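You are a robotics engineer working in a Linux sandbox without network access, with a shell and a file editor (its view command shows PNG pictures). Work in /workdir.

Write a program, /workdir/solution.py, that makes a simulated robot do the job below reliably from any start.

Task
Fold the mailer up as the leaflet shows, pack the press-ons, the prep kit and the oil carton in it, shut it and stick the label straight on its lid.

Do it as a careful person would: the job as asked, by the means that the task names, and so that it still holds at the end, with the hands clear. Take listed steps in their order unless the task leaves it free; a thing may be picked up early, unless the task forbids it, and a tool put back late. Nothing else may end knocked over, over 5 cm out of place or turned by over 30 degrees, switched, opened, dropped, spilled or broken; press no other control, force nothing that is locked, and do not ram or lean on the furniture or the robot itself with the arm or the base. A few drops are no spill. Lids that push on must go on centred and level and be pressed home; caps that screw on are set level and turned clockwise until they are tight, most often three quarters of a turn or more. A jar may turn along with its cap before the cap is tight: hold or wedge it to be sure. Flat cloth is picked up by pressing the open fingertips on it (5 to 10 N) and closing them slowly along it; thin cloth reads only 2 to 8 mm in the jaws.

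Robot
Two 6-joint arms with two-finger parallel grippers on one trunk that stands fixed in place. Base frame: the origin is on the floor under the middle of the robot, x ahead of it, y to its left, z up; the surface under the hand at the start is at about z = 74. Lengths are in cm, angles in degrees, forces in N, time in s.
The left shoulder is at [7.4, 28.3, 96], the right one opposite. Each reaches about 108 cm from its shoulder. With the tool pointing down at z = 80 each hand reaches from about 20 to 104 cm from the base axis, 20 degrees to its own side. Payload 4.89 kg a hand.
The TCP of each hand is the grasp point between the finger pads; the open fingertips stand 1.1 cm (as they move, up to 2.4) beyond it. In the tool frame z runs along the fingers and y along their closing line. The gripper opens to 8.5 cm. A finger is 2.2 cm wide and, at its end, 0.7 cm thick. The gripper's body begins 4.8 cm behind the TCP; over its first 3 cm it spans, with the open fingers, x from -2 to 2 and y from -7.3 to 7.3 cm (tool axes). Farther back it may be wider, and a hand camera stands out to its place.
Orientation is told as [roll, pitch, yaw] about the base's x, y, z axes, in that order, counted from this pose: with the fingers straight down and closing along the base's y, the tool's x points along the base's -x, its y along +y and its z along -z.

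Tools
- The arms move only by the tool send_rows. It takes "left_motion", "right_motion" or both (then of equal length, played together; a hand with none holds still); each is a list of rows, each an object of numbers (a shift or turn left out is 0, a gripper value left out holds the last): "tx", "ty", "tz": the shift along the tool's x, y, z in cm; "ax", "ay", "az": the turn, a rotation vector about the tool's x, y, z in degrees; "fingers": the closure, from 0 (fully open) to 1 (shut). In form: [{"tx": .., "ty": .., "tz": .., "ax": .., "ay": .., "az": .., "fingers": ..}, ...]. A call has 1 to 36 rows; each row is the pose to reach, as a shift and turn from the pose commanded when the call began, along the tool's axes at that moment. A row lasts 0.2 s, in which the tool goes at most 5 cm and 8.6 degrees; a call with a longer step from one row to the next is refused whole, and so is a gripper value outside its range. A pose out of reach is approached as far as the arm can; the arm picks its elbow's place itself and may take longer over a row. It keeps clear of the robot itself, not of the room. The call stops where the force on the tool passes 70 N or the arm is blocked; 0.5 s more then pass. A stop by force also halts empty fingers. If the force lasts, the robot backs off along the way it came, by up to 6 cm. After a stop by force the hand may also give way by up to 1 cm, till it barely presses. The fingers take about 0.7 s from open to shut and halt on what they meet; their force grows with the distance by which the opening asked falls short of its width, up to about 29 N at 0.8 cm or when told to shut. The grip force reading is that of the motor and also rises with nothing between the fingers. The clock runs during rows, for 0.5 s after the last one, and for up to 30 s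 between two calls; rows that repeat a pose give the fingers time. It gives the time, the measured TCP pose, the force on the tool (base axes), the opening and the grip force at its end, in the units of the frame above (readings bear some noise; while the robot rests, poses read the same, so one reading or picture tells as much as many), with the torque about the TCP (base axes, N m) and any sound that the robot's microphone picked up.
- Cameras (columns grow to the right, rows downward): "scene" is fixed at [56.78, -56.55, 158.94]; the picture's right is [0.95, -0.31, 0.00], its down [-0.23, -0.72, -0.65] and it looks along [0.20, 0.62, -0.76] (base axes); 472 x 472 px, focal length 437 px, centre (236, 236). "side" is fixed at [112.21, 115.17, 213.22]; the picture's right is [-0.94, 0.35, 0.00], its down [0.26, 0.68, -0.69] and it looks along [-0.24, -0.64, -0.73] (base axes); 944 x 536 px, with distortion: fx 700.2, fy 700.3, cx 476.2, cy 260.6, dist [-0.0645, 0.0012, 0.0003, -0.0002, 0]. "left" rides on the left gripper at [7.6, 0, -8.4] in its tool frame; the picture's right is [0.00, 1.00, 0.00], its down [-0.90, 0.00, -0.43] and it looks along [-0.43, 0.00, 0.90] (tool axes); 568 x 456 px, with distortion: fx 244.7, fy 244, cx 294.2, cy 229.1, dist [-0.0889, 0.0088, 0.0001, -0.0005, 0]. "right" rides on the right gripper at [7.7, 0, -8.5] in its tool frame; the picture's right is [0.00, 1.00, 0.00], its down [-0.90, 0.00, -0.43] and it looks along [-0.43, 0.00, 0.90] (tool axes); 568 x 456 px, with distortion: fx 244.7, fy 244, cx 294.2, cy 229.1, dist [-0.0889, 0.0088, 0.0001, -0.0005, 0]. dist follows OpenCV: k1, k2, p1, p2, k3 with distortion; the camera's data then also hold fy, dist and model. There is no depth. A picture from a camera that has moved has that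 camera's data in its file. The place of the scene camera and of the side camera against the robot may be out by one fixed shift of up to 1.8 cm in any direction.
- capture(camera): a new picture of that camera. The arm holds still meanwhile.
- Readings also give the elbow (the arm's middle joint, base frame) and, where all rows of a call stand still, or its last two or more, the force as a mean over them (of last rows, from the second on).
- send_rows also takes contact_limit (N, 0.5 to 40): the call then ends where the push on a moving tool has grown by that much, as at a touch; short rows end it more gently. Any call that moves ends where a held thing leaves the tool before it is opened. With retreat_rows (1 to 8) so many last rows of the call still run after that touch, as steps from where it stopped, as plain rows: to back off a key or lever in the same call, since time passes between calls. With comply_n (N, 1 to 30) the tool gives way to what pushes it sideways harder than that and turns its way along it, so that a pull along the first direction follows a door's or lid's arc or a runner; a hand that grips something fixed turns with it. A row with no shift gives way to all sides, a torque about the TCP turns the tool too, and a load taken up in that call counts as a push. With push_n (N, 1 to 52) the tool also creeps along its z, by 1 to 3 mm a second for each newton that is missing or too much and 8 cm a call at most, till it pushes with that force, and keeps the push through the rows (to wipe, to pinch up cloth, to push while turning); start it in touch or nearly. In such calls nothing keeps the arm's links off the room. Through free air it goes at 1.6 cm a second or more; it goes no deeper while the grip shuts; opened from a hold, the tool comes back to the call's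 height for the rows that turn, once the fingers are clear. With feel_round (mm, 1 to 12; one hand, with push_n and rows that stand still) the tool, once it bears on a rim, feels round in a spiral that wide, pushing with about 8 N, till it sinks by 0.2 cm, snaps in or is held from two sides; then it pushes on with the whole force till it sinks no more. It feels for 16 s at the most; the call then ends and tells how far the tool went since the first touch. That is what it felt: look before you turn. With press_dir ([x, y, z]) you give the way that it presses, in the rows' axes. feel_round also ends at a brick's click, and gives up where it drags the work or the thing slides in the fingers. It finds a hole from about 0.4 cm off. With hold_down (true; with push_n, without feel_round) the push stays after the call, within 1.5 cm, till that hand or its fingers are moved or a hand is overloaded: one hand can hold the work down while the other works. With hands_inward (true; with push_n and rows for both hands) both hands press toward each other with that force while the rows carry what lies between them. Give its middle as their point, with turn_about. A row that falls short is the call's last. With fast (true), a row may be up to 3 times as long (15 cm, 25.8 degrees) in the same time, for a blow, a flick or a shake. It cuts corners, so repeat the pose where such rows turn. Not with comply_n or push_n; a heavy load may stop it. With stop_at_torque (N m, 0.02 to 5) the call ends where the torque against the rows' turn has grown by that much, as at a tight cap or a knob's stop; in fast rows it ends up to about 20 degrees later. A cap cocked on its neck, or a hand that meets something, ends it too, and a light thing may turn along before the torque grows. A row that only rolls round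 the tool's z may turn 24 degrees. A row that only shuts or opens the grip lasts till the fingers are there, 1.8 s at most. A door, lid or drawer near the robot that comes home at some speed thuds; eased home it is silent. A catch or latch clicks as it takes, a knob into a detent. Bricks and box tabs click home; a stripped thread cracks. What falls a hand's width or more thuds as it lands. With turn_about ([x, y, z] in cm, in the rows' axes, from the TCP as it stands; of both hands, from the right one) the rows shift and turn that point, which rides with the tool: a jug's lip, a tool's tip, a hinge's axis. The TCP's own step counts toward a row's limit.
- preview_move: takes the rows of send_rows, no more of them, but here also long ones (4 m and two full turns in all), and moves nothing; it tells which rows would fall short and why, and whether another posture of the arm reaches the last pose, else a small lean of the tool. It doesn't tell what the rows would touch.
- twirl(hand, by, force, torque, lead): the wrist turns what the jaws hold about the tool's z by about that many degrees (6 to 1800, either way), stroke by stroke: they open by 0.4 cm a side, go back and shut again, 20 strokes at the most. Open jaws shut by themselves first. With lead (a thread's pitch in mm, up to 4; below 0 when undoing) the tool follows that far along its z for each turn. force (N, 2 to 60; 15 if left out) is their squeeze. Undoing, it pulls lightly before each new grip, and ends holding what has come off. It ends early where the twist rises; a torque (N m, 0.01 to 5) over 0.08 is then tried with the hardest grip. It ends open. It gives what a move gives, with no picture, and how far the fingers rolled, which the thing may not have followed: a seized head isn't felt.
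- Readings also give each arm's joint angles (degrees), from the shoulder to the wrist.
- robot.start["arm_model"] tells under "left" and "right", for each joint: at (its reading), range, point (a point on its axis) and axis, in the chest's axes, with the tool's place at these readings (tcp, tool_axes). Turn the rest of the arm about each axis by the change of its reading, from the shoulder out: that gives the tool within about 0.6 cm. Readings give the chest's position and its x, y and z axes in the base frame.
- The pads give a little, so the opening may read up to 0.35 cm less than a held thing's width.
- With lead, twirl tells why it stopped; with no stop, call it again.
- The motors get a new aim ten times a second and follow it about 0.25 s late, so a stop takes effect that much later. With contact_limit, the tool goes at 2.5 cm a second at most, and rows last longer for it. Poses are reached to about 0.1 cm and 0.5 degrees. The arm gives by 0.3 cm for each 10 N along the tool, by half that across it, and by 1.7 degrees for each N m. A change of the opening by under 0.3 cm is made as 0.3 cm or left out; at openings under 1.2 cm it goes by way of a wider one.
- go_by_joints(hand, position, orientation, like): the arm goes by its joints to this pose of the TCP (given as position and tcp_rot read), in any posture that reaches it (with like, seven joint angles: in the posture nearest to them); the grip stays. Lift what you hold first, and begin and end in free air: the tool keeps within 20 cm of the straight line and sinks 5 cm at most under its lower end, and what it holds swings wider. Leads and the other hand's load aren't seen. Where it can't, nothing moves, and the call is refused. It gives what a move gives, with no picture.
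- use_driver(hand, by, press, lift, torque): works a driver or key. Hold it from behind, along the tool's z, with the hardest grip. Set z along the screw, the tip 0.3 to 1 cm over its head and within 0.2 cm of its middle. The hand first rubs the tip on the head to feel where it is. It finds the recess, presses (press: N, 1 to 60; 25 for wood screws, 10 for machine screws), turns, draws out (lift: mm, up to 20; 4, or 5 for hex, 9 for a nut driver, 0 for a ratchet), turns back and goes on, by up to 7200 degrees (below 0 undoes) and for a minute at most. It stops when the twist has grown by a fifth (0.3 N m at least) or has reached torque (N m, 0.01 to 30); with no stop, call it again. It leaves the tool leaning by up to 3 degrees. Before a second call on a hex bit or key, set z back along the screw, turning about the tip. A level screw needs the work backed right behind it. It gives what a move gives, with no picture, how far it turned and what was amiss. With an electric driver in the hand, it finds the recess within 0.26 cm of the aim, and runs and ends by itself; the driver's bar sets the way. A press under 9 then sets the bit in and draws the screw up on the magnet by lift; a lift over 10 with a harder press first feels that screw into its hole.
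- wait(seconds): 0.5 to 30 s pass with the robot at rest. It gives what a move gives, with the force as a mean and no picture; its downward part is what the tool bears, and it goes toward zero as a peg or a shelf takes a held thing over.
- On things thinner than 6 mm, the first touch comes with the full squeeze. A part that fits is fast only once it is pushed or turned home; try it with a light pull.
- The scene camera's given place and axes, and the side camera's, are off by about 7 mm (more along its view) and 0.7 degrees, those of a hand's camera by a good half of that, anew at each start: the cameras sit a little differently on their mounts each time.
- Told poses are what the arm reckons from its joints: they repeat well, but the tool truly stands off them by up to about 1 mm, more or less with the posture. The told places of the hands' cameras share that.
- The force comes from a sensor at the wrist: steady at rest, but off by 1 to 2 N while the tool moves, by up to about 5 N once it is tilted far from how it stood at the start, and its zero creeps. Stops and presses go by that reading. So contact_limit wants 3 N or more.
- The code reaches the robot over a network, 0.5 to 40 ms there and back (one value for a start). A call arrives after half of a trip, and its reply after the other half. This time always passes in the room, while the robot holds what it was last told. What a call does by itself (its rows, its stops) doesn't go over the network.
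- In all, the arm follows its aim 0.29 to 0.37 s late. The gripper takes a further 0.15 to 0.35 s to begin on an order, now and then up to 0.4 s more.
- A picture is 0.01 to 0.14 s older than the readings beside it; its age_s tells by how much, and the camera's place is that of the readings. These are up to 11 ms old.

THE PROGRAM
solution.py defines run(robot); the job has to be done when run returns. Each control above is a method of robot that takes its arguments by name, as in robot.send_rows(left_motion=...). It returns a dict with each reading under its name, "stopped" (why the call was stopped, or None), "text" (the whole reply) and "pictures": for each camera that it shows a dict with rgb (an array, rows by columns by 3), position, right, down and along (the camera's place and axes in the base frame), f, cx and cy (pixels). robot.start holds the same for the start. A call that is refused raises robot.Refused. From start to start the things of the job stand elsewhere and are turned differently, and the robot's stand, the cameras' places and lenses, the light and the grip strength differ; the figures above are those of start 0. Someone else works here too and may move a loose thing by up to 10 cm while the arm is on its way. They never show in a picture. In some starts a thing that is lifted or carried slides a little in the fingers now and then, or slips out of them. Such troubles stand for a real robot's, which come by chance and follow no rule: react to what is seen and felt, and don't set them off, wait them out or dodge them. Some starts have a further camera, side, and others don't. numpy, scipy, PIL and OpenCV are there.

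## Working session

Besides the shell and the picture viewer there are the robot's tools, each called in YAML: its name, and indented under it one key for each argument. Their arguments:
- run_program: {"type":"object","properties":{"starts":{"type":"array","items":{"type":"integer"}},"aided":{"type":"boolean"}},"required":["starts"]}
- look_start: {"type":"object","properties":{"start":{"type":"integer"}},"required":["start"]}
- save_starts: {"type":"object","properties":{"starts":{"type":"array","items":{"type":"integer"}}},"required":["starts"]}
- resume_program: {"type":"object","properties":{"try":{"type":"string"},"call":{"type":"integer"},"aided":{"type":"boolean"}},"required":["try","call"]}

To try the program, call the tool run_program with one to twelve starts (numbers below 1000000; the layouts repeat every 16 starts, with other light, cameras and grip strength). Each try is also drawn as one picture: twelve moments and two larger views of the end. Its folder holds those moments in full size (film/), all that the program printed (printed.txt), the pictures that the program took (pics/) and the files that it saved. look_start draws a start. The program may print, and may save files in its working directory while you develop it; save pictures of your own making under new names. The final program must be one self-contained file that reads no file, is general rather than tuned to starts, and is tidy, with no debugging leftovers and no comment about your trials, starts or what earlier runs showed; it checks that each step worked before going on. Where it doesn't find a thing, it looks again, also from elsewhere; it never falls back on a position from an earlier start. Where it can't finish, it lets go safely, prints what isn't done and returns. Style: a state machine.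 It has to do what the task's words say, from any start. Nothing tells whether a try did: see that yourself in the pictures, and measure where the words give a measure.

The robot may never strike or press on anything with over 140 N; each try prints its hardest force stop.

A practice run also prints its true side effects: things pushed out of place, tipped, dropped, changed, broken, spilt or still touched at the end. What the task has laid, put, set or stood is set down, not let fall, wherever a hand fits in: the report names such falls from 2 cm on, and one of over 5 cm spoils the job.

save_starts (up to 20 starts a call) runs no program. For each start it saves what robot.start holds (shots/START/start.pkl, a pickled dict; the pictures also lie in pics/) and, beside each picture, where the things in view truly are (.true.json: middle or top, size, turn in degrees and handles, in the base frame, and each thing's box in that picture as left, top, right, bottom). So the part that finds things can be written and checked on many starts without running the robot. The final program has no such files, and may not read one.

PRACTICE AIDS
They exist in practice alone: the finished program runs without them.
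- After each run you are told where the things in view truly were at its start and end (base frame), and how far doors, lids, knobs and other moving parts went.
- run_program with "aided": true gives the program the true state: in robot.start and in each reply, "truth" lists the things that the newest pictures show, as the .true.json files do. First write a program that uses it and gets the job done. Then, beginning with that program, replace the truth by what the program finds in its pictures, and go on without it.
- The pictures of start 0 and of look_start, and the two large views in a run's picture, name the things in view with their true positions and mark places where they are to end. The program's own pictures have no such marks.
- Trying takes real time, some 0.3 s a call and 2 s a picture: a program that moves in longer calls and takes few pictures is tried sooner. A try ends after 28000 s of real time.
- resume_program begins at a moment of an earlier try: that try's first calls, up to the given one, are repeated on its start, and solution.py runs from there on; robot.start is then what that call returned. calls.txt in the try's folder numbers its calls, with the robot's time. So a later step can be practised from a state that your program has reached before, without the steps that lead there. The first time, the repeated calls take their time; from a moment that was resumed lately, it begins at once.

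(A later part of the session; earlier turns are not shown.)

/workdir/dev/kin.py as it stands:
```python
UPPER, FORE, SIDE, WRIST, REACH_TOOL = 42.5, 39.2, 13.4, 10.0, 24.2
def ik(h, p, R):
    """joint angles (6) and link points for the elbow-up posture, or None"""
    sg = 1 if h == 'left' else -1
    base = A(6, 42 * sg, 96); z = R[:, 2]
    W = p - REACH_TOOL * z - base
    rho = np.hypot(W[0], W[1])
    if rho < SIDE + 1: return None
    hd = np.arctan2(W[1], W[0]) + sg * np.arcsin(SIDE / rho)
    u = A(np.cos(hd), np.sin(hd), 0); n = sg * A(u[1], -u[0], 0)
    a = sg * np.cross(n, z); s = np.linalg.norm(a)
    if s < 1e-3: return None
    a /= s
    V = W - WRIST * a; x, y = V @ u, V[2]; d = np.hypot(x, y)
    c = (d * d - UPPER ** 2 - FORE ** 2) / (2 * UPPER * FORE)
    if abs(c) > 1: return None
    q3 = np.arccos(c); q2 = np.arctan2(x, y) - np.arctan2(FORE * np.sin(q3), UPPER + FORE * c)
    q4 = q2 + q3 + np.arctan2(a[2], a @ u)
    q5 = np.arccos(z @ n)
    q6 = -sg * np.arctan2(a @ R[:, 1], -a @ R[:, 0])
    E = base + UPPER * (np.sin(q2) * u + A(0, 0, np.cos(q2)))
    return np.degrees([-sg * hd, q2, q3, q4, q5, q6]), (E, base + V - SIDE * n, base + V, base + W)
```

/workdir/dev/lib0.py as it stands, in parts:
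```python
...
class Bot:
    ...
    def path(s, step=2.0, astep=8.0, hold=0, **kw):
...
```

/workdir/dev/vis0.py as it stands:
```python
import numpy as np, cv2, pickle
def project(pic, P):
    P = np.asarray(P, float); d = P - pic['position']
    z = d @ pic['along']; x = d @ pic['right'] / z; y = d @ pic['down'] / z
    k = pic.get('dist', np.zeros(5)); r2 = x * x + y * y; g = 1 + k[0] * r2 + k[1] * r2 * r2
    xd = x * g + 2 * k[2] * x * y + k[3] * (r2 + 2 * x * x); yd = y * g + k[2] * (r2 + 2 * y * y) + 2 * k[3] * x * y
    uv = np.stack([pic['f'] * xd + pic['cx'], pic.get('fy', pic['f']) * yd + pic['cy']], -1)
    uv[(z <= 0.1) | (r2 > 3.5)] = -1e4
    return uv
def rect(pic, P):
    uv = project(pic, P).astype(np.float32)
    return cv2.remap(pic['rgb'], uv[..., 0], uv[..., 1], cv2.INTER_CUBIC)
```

View /workdir/v/b.png

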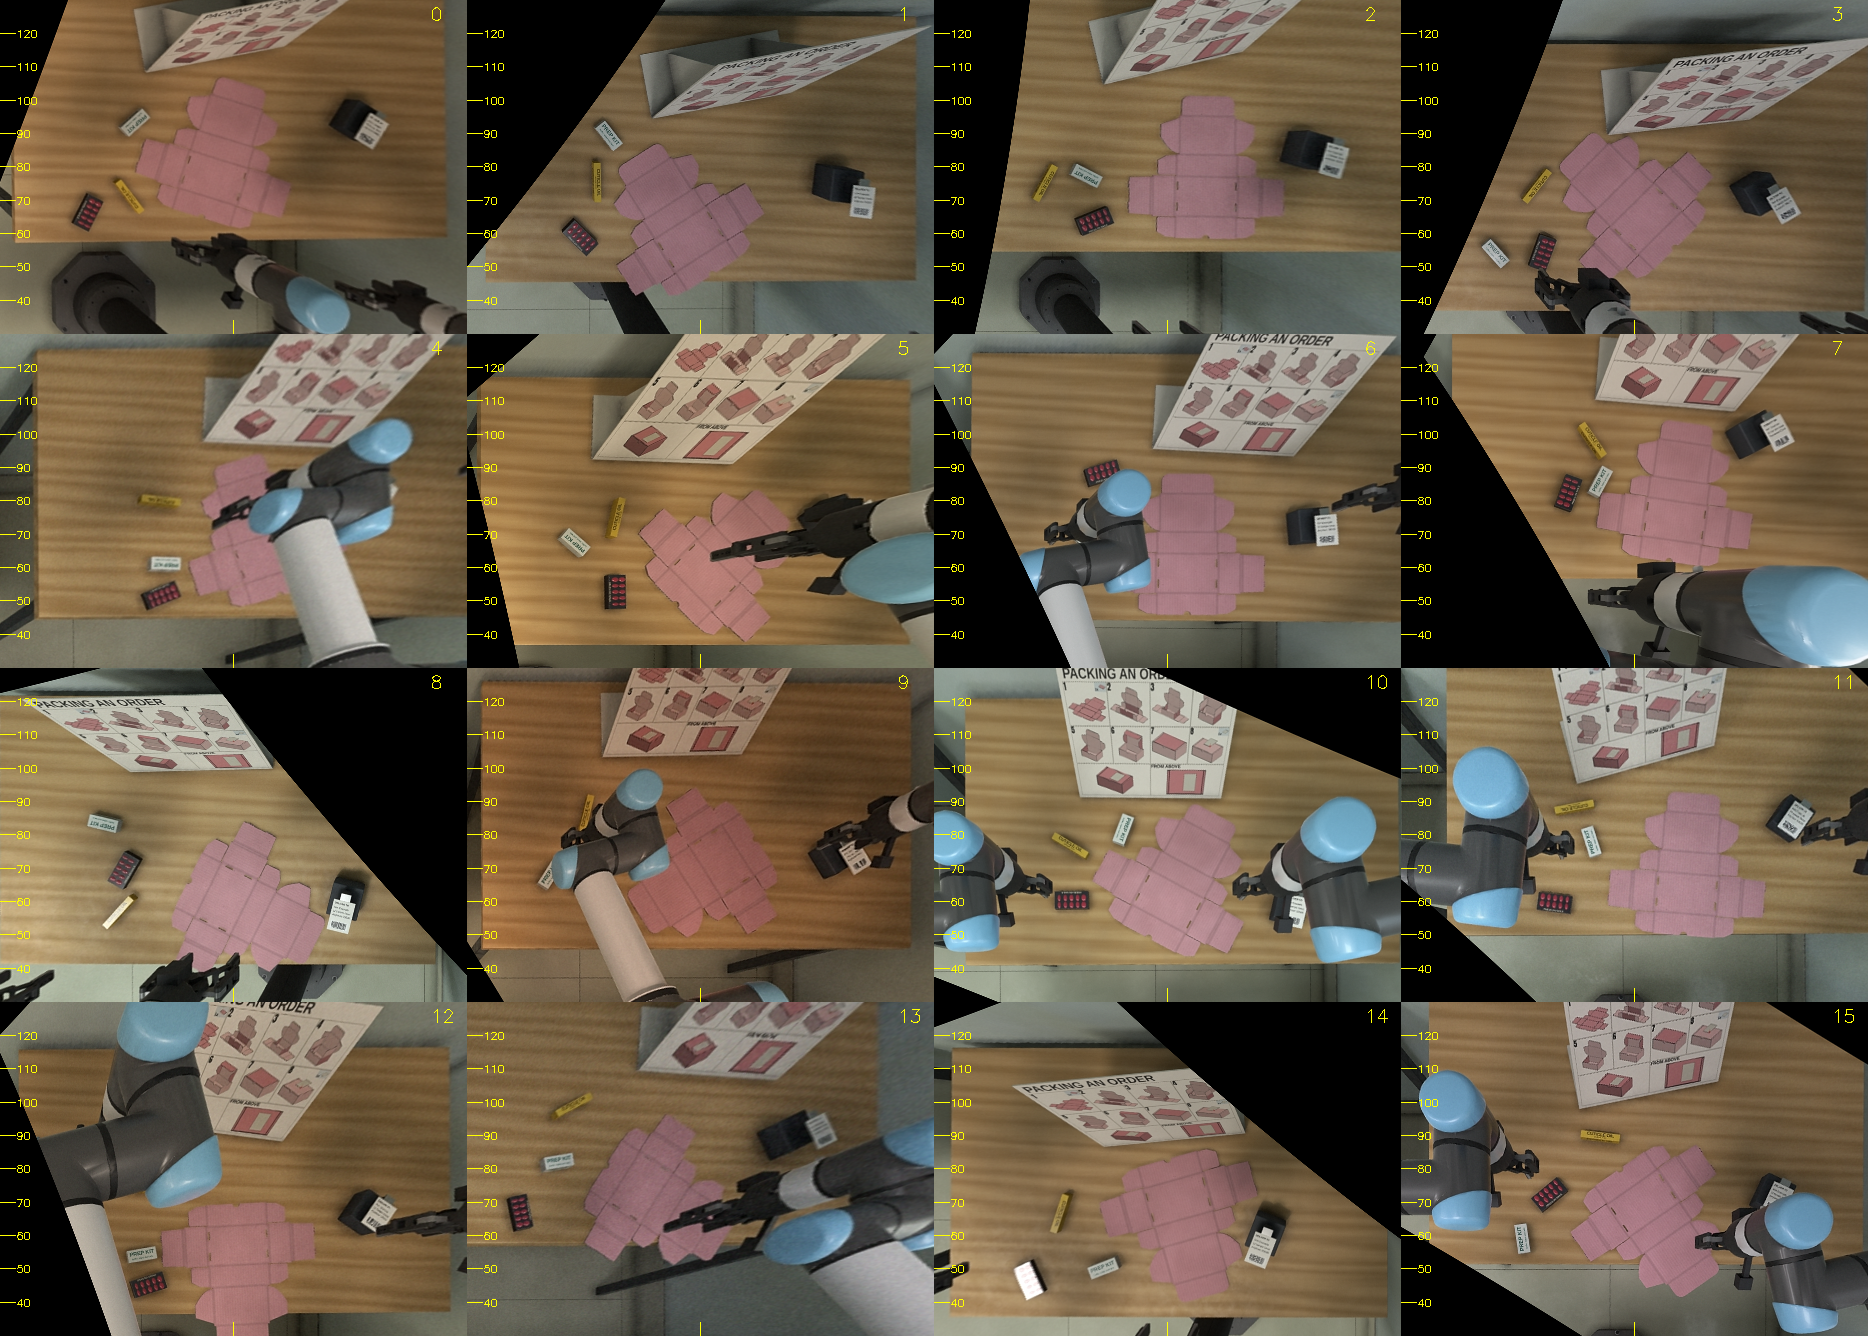

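```bash
cd /workdir
python3 - <<'EOF'
import sys; sys.path.insert(0,'/workdir/dev')
from vis0 import *
log=pickle.load(open('/workdir/runs/012_start6/calib6.pkl','rb'))
s=0.025
def grid(x0,x1,y0,y1,s):
    X,Y=np.meshgrid(np.arange(x0,x1,s),np.arange(y1,y0,-s)); return np.stack([60.0+Y,-4.8-X,np.full(X.shape,74.3)],-1)
def show(i,x0,x1,y0,y1,s):
    im=rect(log[i][1],grid(x0,x1,y0,y1,s)).copy(); im=np.clip((im.astype(float)-40)*1.7,0,255).astype(np.uint8)
    for x in range(int(np.ceil(x0)),int(x1)+1):
        for y in range(int(np.ceil(y0)),int(y1)+1):
            cv2.circle(im,(int(round((x-x0)/s)),int(round((y1-y)/s))),2 if x%5==0 and y%5==0 else 0,(0,255,255) if x%5 or y%5 else (0,0,255),-1)
    return im
a=show(6,-2,25,-14,8,0.027); b=show(0,-2,25,8,32,0.0295)
h=min(a.shape[0],b.shape[0])
cv2.imwrite('/workdir/v/b.png',np.hstack([a[:h],b[:h]])[...,::-1])
EOF
```

```text
(no output)
```

View /workdir/v/b.png

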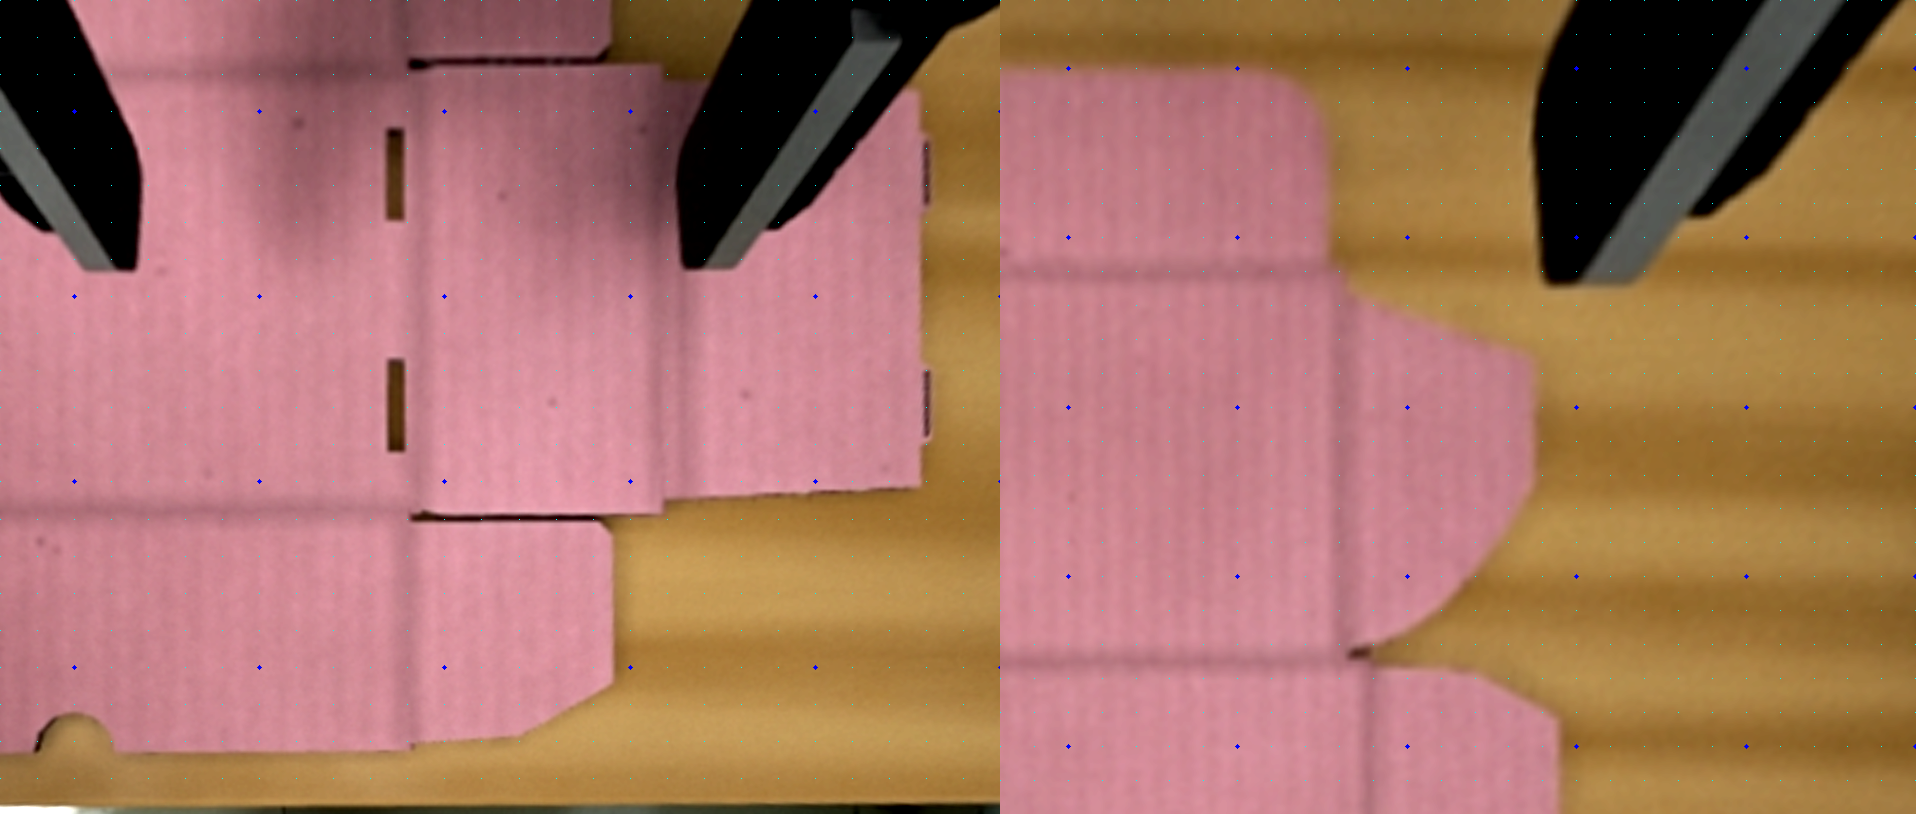

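```bash
cd /workdir && ls dev runs v | head -100 && cat dev/lib0.py
```

```text
dev:
base0.py
kin.py
lib0.py
mont.py
vis0.py

runs:
002_start0
003_start6
004_start6
005_start6
006_start6
007_start6
008_start6
009_start6
010_start6
011_start6
012_start6

v:
a.png
b.png
scenes.png
import numpy as np, cv2, pickle, time
from scipy.spatial.transform import Rotation as Rot
R0 = np.diag([-1., 1., -1.])
A = lambda *a: np.array(a, float)
def rpy2R(r): return Rot.from_euler('xyz', r, degrees=True).as_matrix() @ R0
def R2rpy(R): return Rot.from_matrix(R @ R0).as_euler('xyz', degrees=True)
def rv(v): return Rot.from_rotvec(np.radians(v)).as_matrix()
def lg(R): return np.degrees(Rot.from_matrix(R).as_rotvec())
def Rz(a): return rv([0, 0, a])
def Ry(a): return rv([0, a, 0])
def Rx(a): return rv([a, 0, 0])
def unit(v): v = np.asarray(v, float); return v / np.linalg.norm(v)
def tipz(w):
    # fingertip beyond the TCP at opening w
    return 1.1 - 4.4 + np.sqrt(5.75 ** 2 - (3.7 - (8.54 - w) / 2) ** 2)
class Bot:
    def __init__(s, robot):
        s.r = robot; s.o = robot.start
        s.cmd = {}; s.fing = {}
        for h in ('left', 'right'):
            s.sync(h); s.fing[h] = 1 - s.o[h + '_width'] / 8.53
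        s.truth = {}; s.note(s.o)
    def note(s, o):
        if 'clock' in o: s.o = o
        t = o.get('truth')
        if t:
            s.last = t
            for x in (t['things'] if isinstance(t, dict) else t): s.truth[x['name']] = x
    def pose(s, h): return np.array(s.o[h + '_position']), rpy2R(s.o[h + '_tcp_rot'])
    def sync(s, h): s.cmd[h] = s.pose(h)
    def jump(s, h, p, R):
        o = s.r.go_by_joints(hand=h, position=[float(x) for x in p], orientation=[float(x) for x in R2rpy(R)])
        s.note(o); s.cmd[h] = (np.array(p, float), R); return o
    def path(s, step=2.0, astep=8.0, hold=0, **kw):
        ways = {h: kw.pop(h) for h in ('left', 'right') if h in kw}
        n = max(len(w) for w in ways.values())
        rows = {h: [] for h in ways}; cur = {h: s.cmd[h] + (s.fing[h],) for h in ways}
        for i in range(n):
            nxt = {}; k = 1
            for h, w in ways.items():
                t = w[min(i, len(w) - 1)]
                nxt[h] = (np.array(t[0], float), t[1], t[2] if len(t) > 2 else cur[h][2])
                k = max(k, int(np.ceil(np.linalg.norm(nxt[h][0] - cur[h][0]) / step - 1e-6)), int(np.ceil(np.linalg.norm(lg(cur[h][1].T @ nxt[h][1])) / astep - 1e-6)))
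            for h in ways:
                a, b = cur[h], nxt[h]; d = lg(a[1].T @ b[1])
                for j in range(1, k + 1):
                    u = j / k
                    rows[h].append((a[0] + u * (b[0] - a[0]), a[1] @ rv(u * d), a[2] + u * (b[2] - a[2])))
            cur = nxt
        for h in ways: rows[h] += [rows[h][-1]] * hold
        N = len(next(iter(rows.values())))
        for i in range(0, N, 36):
            args = {}
            for h in ways:
                p0, Ra = s.cmd[h]; m = []
                for p, R, f in rows[h][i:i + 36]:
                    t = Ra.T @ (p - p0); a = lg(Ra.T @ R)
                    m.append(dict(tx=float(t[0]), ty=float(t[1]), tz=float(t[2]), ax=float(a[0]), ay=float(a[1]), az=float(a[2]), fingers=float(min(1, max(0, f)))))
                args[h + '_motion'] = m
            t0 = time.time()
            o = s.r.send_rows(**args, **kw); s.note(o); s.dt = time.time() - t0
            for h in ways:
                e = rows[h][i:i + 36][-1]; s.cmd[h] = e[:2]; s.fing[h] = e[2]
            if o['stopped'] or 'push_n' in kw:
                if o['stopped']: print('STOP', o['stopped'][8:60])
                for h in ways: s.sync(h)
                if o['stopped']: break
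        return o
    def press(s, h, n=25):
        return s.path(**{h: [s.cmd[h]]}, hold=4, push_n=n, hold_down=True, press_dir=[float(v) for v in s.cmd[h][1].T @ A(0, 0, -1)])
    def cap(s, c):
        o = s.r.capture(camera=c); s.note(o); return o['pictures'][c]
    def angles(s):
        t = s.last; t = t['things'] if isinstance(t, dict) else t
        return ' '.join(f"{''.join(w[0] for w in x['name'].split()[1:]) if x['name'] != 'mailer lid' else 'lid'}={x['now']:.0f}" for x in t if 'now' in x)
    def say(s, tag, M=None, hands=('right',), only=None):
        out = f"[{tag}] t={s.o['clock']:.0f} "
        for h in hands:
            p, R = s.pose(h); tip = p + R[:, 2] * tipz(s.o[h + '_width']); F = np.array(s.o[h + '_ft_force'])
            if M: tip = M.inv(tip); F = M.R.T @ F
            out += f"{h[0].upper()} {np.round(tip, 2).tolist()} F{np.round(F, 1).tolist()} w{s.o[h + '_width']:.2f} "
        m = s.truth['mailer']
        print(out + f"| {m['centre']} {m['yaw']:.0f} {m['tilt']} | " + ' '.join(a for a in s.angles().split() if not only or a.split('=')[0] in only.split()))
class Frame:
    def __init__(s, c, yaw): s.c = A(c[0], c[1], 74.0); s.yaw = yaw; s.R = Rz(yaw)
    def p(s, *a): return s.c + s.R @ np.array(a if len(a) == 3 else a[0], float)
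    def inv(s, p): return s.R.T @ (np.array(p) - s.c)
    def tool(s, tip, z, y, f=1.0):
        z = unit(z); y = np.array(y, float); y = unit(y - z * (y @ z)); R = s.R @ np.c_[np.cross(y, z), y, z]
        return (s.p(tip) - R[:, 2] * tipz(8.5 * (1 - f)), R, f)
UPPER, FORE, SIDE, WRIST, REACH_TOOL = 42.5, 39.2, 13.4, 10.0, 24.2
def ik(h, p, R):
    """joint angles (6) and link points for the elbow-up posture, or None"""
    sg = 1 if h == 'left' else -1
    base = A(6, 42 * sg, 96); z = R[:, 2]
    W = p - REACH_TOOL * z - base
    rho = np.hypot(W[0], W[1])
    if rho < SIDE + 1: return None
    hd = np.arctan2(W[1], W[0]) + sg * np.arcsin(SIDE / rho)
    u = A(np.cos(hd), np.sin(hd), 0); n = sg * A(u[1], -u[0], 0)
    a = sg * np.cross(n, z); s = np.linalg.norm(a)
    if s < 1e-3: return None
    a /= s
    V = W - WRIST * a; x, y = V @ u, V[2]; d = np.hypot(x, y)
    c = (d * d - UPPER ** 2 - FORE ** 2) / (2 * UPPER * FORE)
    if abs(c) > 1: return None
    q3 = np.arccos(c); q2 = np.arctan2(x, y) - np.arctan2(FORE * np.sin(q3), UPPER + FORE * c)
    q4 = q2 + q3 + np.arctan2(a[2], a @ u)
    q5 = np.arccos(z @ n)
    q6 = -sg * np.arctan2(a @ R[:, 1], -a @ R[:, 0])
    E = base + UPPER * (np.sin(q2) * u + A(0, 0, np.cos(q2)))
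    return np.degrees([-sg * hd, q2, q3, q4, q5, q6]), (E, base + V - SIDE * n, base + V, base + W)
```

View /workdir/start0/pics/000_scene.png

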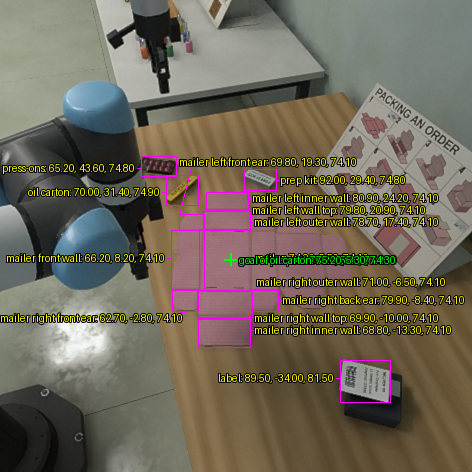

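```bash
cd /workdir && ls runs/002_start0/pics | head -60; ls runs/012_start6 runs/012_start6/pics | head -80; cat shots/6/pics/*scene.true.json | head -c 5000
```

```text
000_left.json
000_left.png
000_right.json
000_right.png
000_scene.json
000_scene.png
000_side.json
000_side.png
003_left.json
003_left.png
005_left.json
005_left.png
007_left.json
007_left.png
010_left.json
010_left.png
012_left.json
012_left.png
014_left.json
014_left.png
018_right.json
018_right.png
020_right.json
020_right.png
023_right.json
023_right.png
runs/012_start6:
calib6.pkl
calls.txt
film
film.png
pics
printed.txt
solution.py

runs/012_start6/pics:
000_left.json
000_left.png
000_right.json
000_right.png
000_scene.json
000_scene.png
000_side.json
000_side.png
003_left.json
003_left.png
006_left.json
006_left.png
008_left.json
008_left.png
011_left.json
011_left.png
013_left.json
013_left.png
015_left.json
015_left.png
017_left.json
017_left.png
020_left.json
020_left.png
024_right.json
024_right.png
026_right.json
026_right.png
029_right.json
029_right.png
034_right.json
034_right.png
035_left.json
035_left.png
037_right.json
037_right.png
038_left.json
038_left.png
041_right.json
041_right.png
042_left.json
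042_left.png
046_right.json
046_right.png
048_right.json
048_right.png
051_right.json
051_right.png
{"time_s": 0.0, "things": [{"name": "mailer", "centre": [60.0, -4.8, 74.1], "size": [18.6, 11.8, 0.3], "yaw": -90.0, "tilt": 0, "foot_top_z": [74.0, 74.3], "box": [189, 222, 258, 278]}, {"name": "press-ons", "centre": [89.5, 20.9, 74.8], "size": [10.0, 5.2, 1.7], "yaw": -73.0, "tilt": 0, "foot_top_z": [74.0, 75.7], "box": [124, 346, 175, 399]}, {"name": "mailer inside", "top": [60.4, -4.8, 74.3], "size": [14.2, 9.1], "yaw": -90.0}, {"name": "prep kit", "centre": [70.0, 26.8, 74.8], "size": [8.5, 3.6, 1.6], "yaw": -135.0, "tilt": 0, "foot_top_z": [74.0, 75.6], "box": [234, 333, 261, 375]}, {"name": "oil carton", "centre": [57.3, 30.6, 74.9], "size": [11.5, 2.0, 1.8], "yaw": 19.0, "tilt": 0, "foot_top_z": [74.0, 75.8], "box": [288, 320, 327, 364]}, {"name": "label", "centre": [70.9, -39.2, 81.5], "size": [6.0, 8.5, 0.0], "yaw": -85.0, "tilt": 0, "foot_top_z": [81.4, 81.6], "box": [124, 167, 157, 184]}, {"name": "mailer right back ear", "centre": [69.1, -16.4, 74.1], "handles": [[68.7, -18.5, 74.1]], "moves": "turns", "axis": [-1.0, 0.0, 0.0], "pivot": [69.3, -13.8, 74.1], "now": 0.0, "shut_open": [90.0, 0.0], "box": [166, 225, 188, 243]}, {"name": "label feeder", "centre": [73.7, -39.0, 77.7], "size": [9.0, 9.5, 7.5], "yaw": -85.0, "tilt": 0, "foot_top_z": [74.0, 81.5], "box": [115, 178, 156, 210]}, {"name": "mailer right inner wall", "centre": [60.0, -24.5, 74.1], "handles": [[60.0, -26.9, 74.1]], "moves": "turns", "axis": [-1.0, 0.0, 0.0], "pivot": [60.0, -21.3, 74.1], "now": 0.0, "shut_open": [90.0, 0.0], "box": [174, 199, 215, 221]}, {"name": "mailer right wall top", "centre": [60.0, -21.0, 74.1], "moves": "turns", "axis": [-1.0, 0.0, 0.0], "pivot": [60.0, -20.6, 74.1],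 "now": 0.0, "shut_open": [90.0, 0.0], "box": [181, 210, 216, 222]}, {"name": "mailer right outer wall", "centre": [60.0, -17.4, 74.1], "moves": "turns", "axis": [-1.0, 0.0, 0.0], "pivot": [60.0, -14.1, 74.1], "now": -0.0, "shut_open": [90.0, 0.0], "box": [180, 210, 226, 235]}, {"name": "mailer right lid wing", "centre": [78.2, -15.4, 74.1], "handles": [[79.4, -17.8, 74.1]], "moves": "turns", "axis": [-1.0, 0.0, 0.0], "pivot": [78.0, -13.0, 74.1], "now": 0.0, "shut_open": [90.0, 0.0], "box": [131, 239, 168, 258]}, {"name": "mailer left inner wall", "centre": [60.0, 14.9, 74.1], "handles": [[60.0, 17.4, 74.1]], "moves": "turns", "axis": [1.0, 0.0, 0.0], "pivot": [60.0, 11.7, 74.1], "now": 0.0, "shut_open": [90.0, 0.0], "box": [233, 281, 285, 316]}, {"name": "mailer back wall", "centre": [69.2, -4.8, 74.1], "moves": "turns", "axis": [0.0, -1.0, 0.0], "pivot": [65.9, -4.8, 74.1], "now": -0.0, "shut_open": [90.0, 0.0], "box": [168, 236, 218, 287]}, {"name": "mailer right front ear", "centre": [51.0, -16.4, 74.1], "handles": [[51.4, -18.5, 74.1]], "moves": "turns", "axis": [-1.0, 0.0, 0.0], "pivot": [50.8, -13.8, 74.1], "now": -0.0, "shut_open": [90.0, 0.0], "box": [220, 208, 245, 222]}, {"name": "mailer left wall top", "centre": [60.0, 11.4, 74.1], "moves": "turns", "axis": [1.0, 0.0, 0.0], "pivot": [60.0, 11.0, 74.1], "now": 0.0, "shut_open": [90.0, 0.0], "box": [232, 279, 272, 298]}]}
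```

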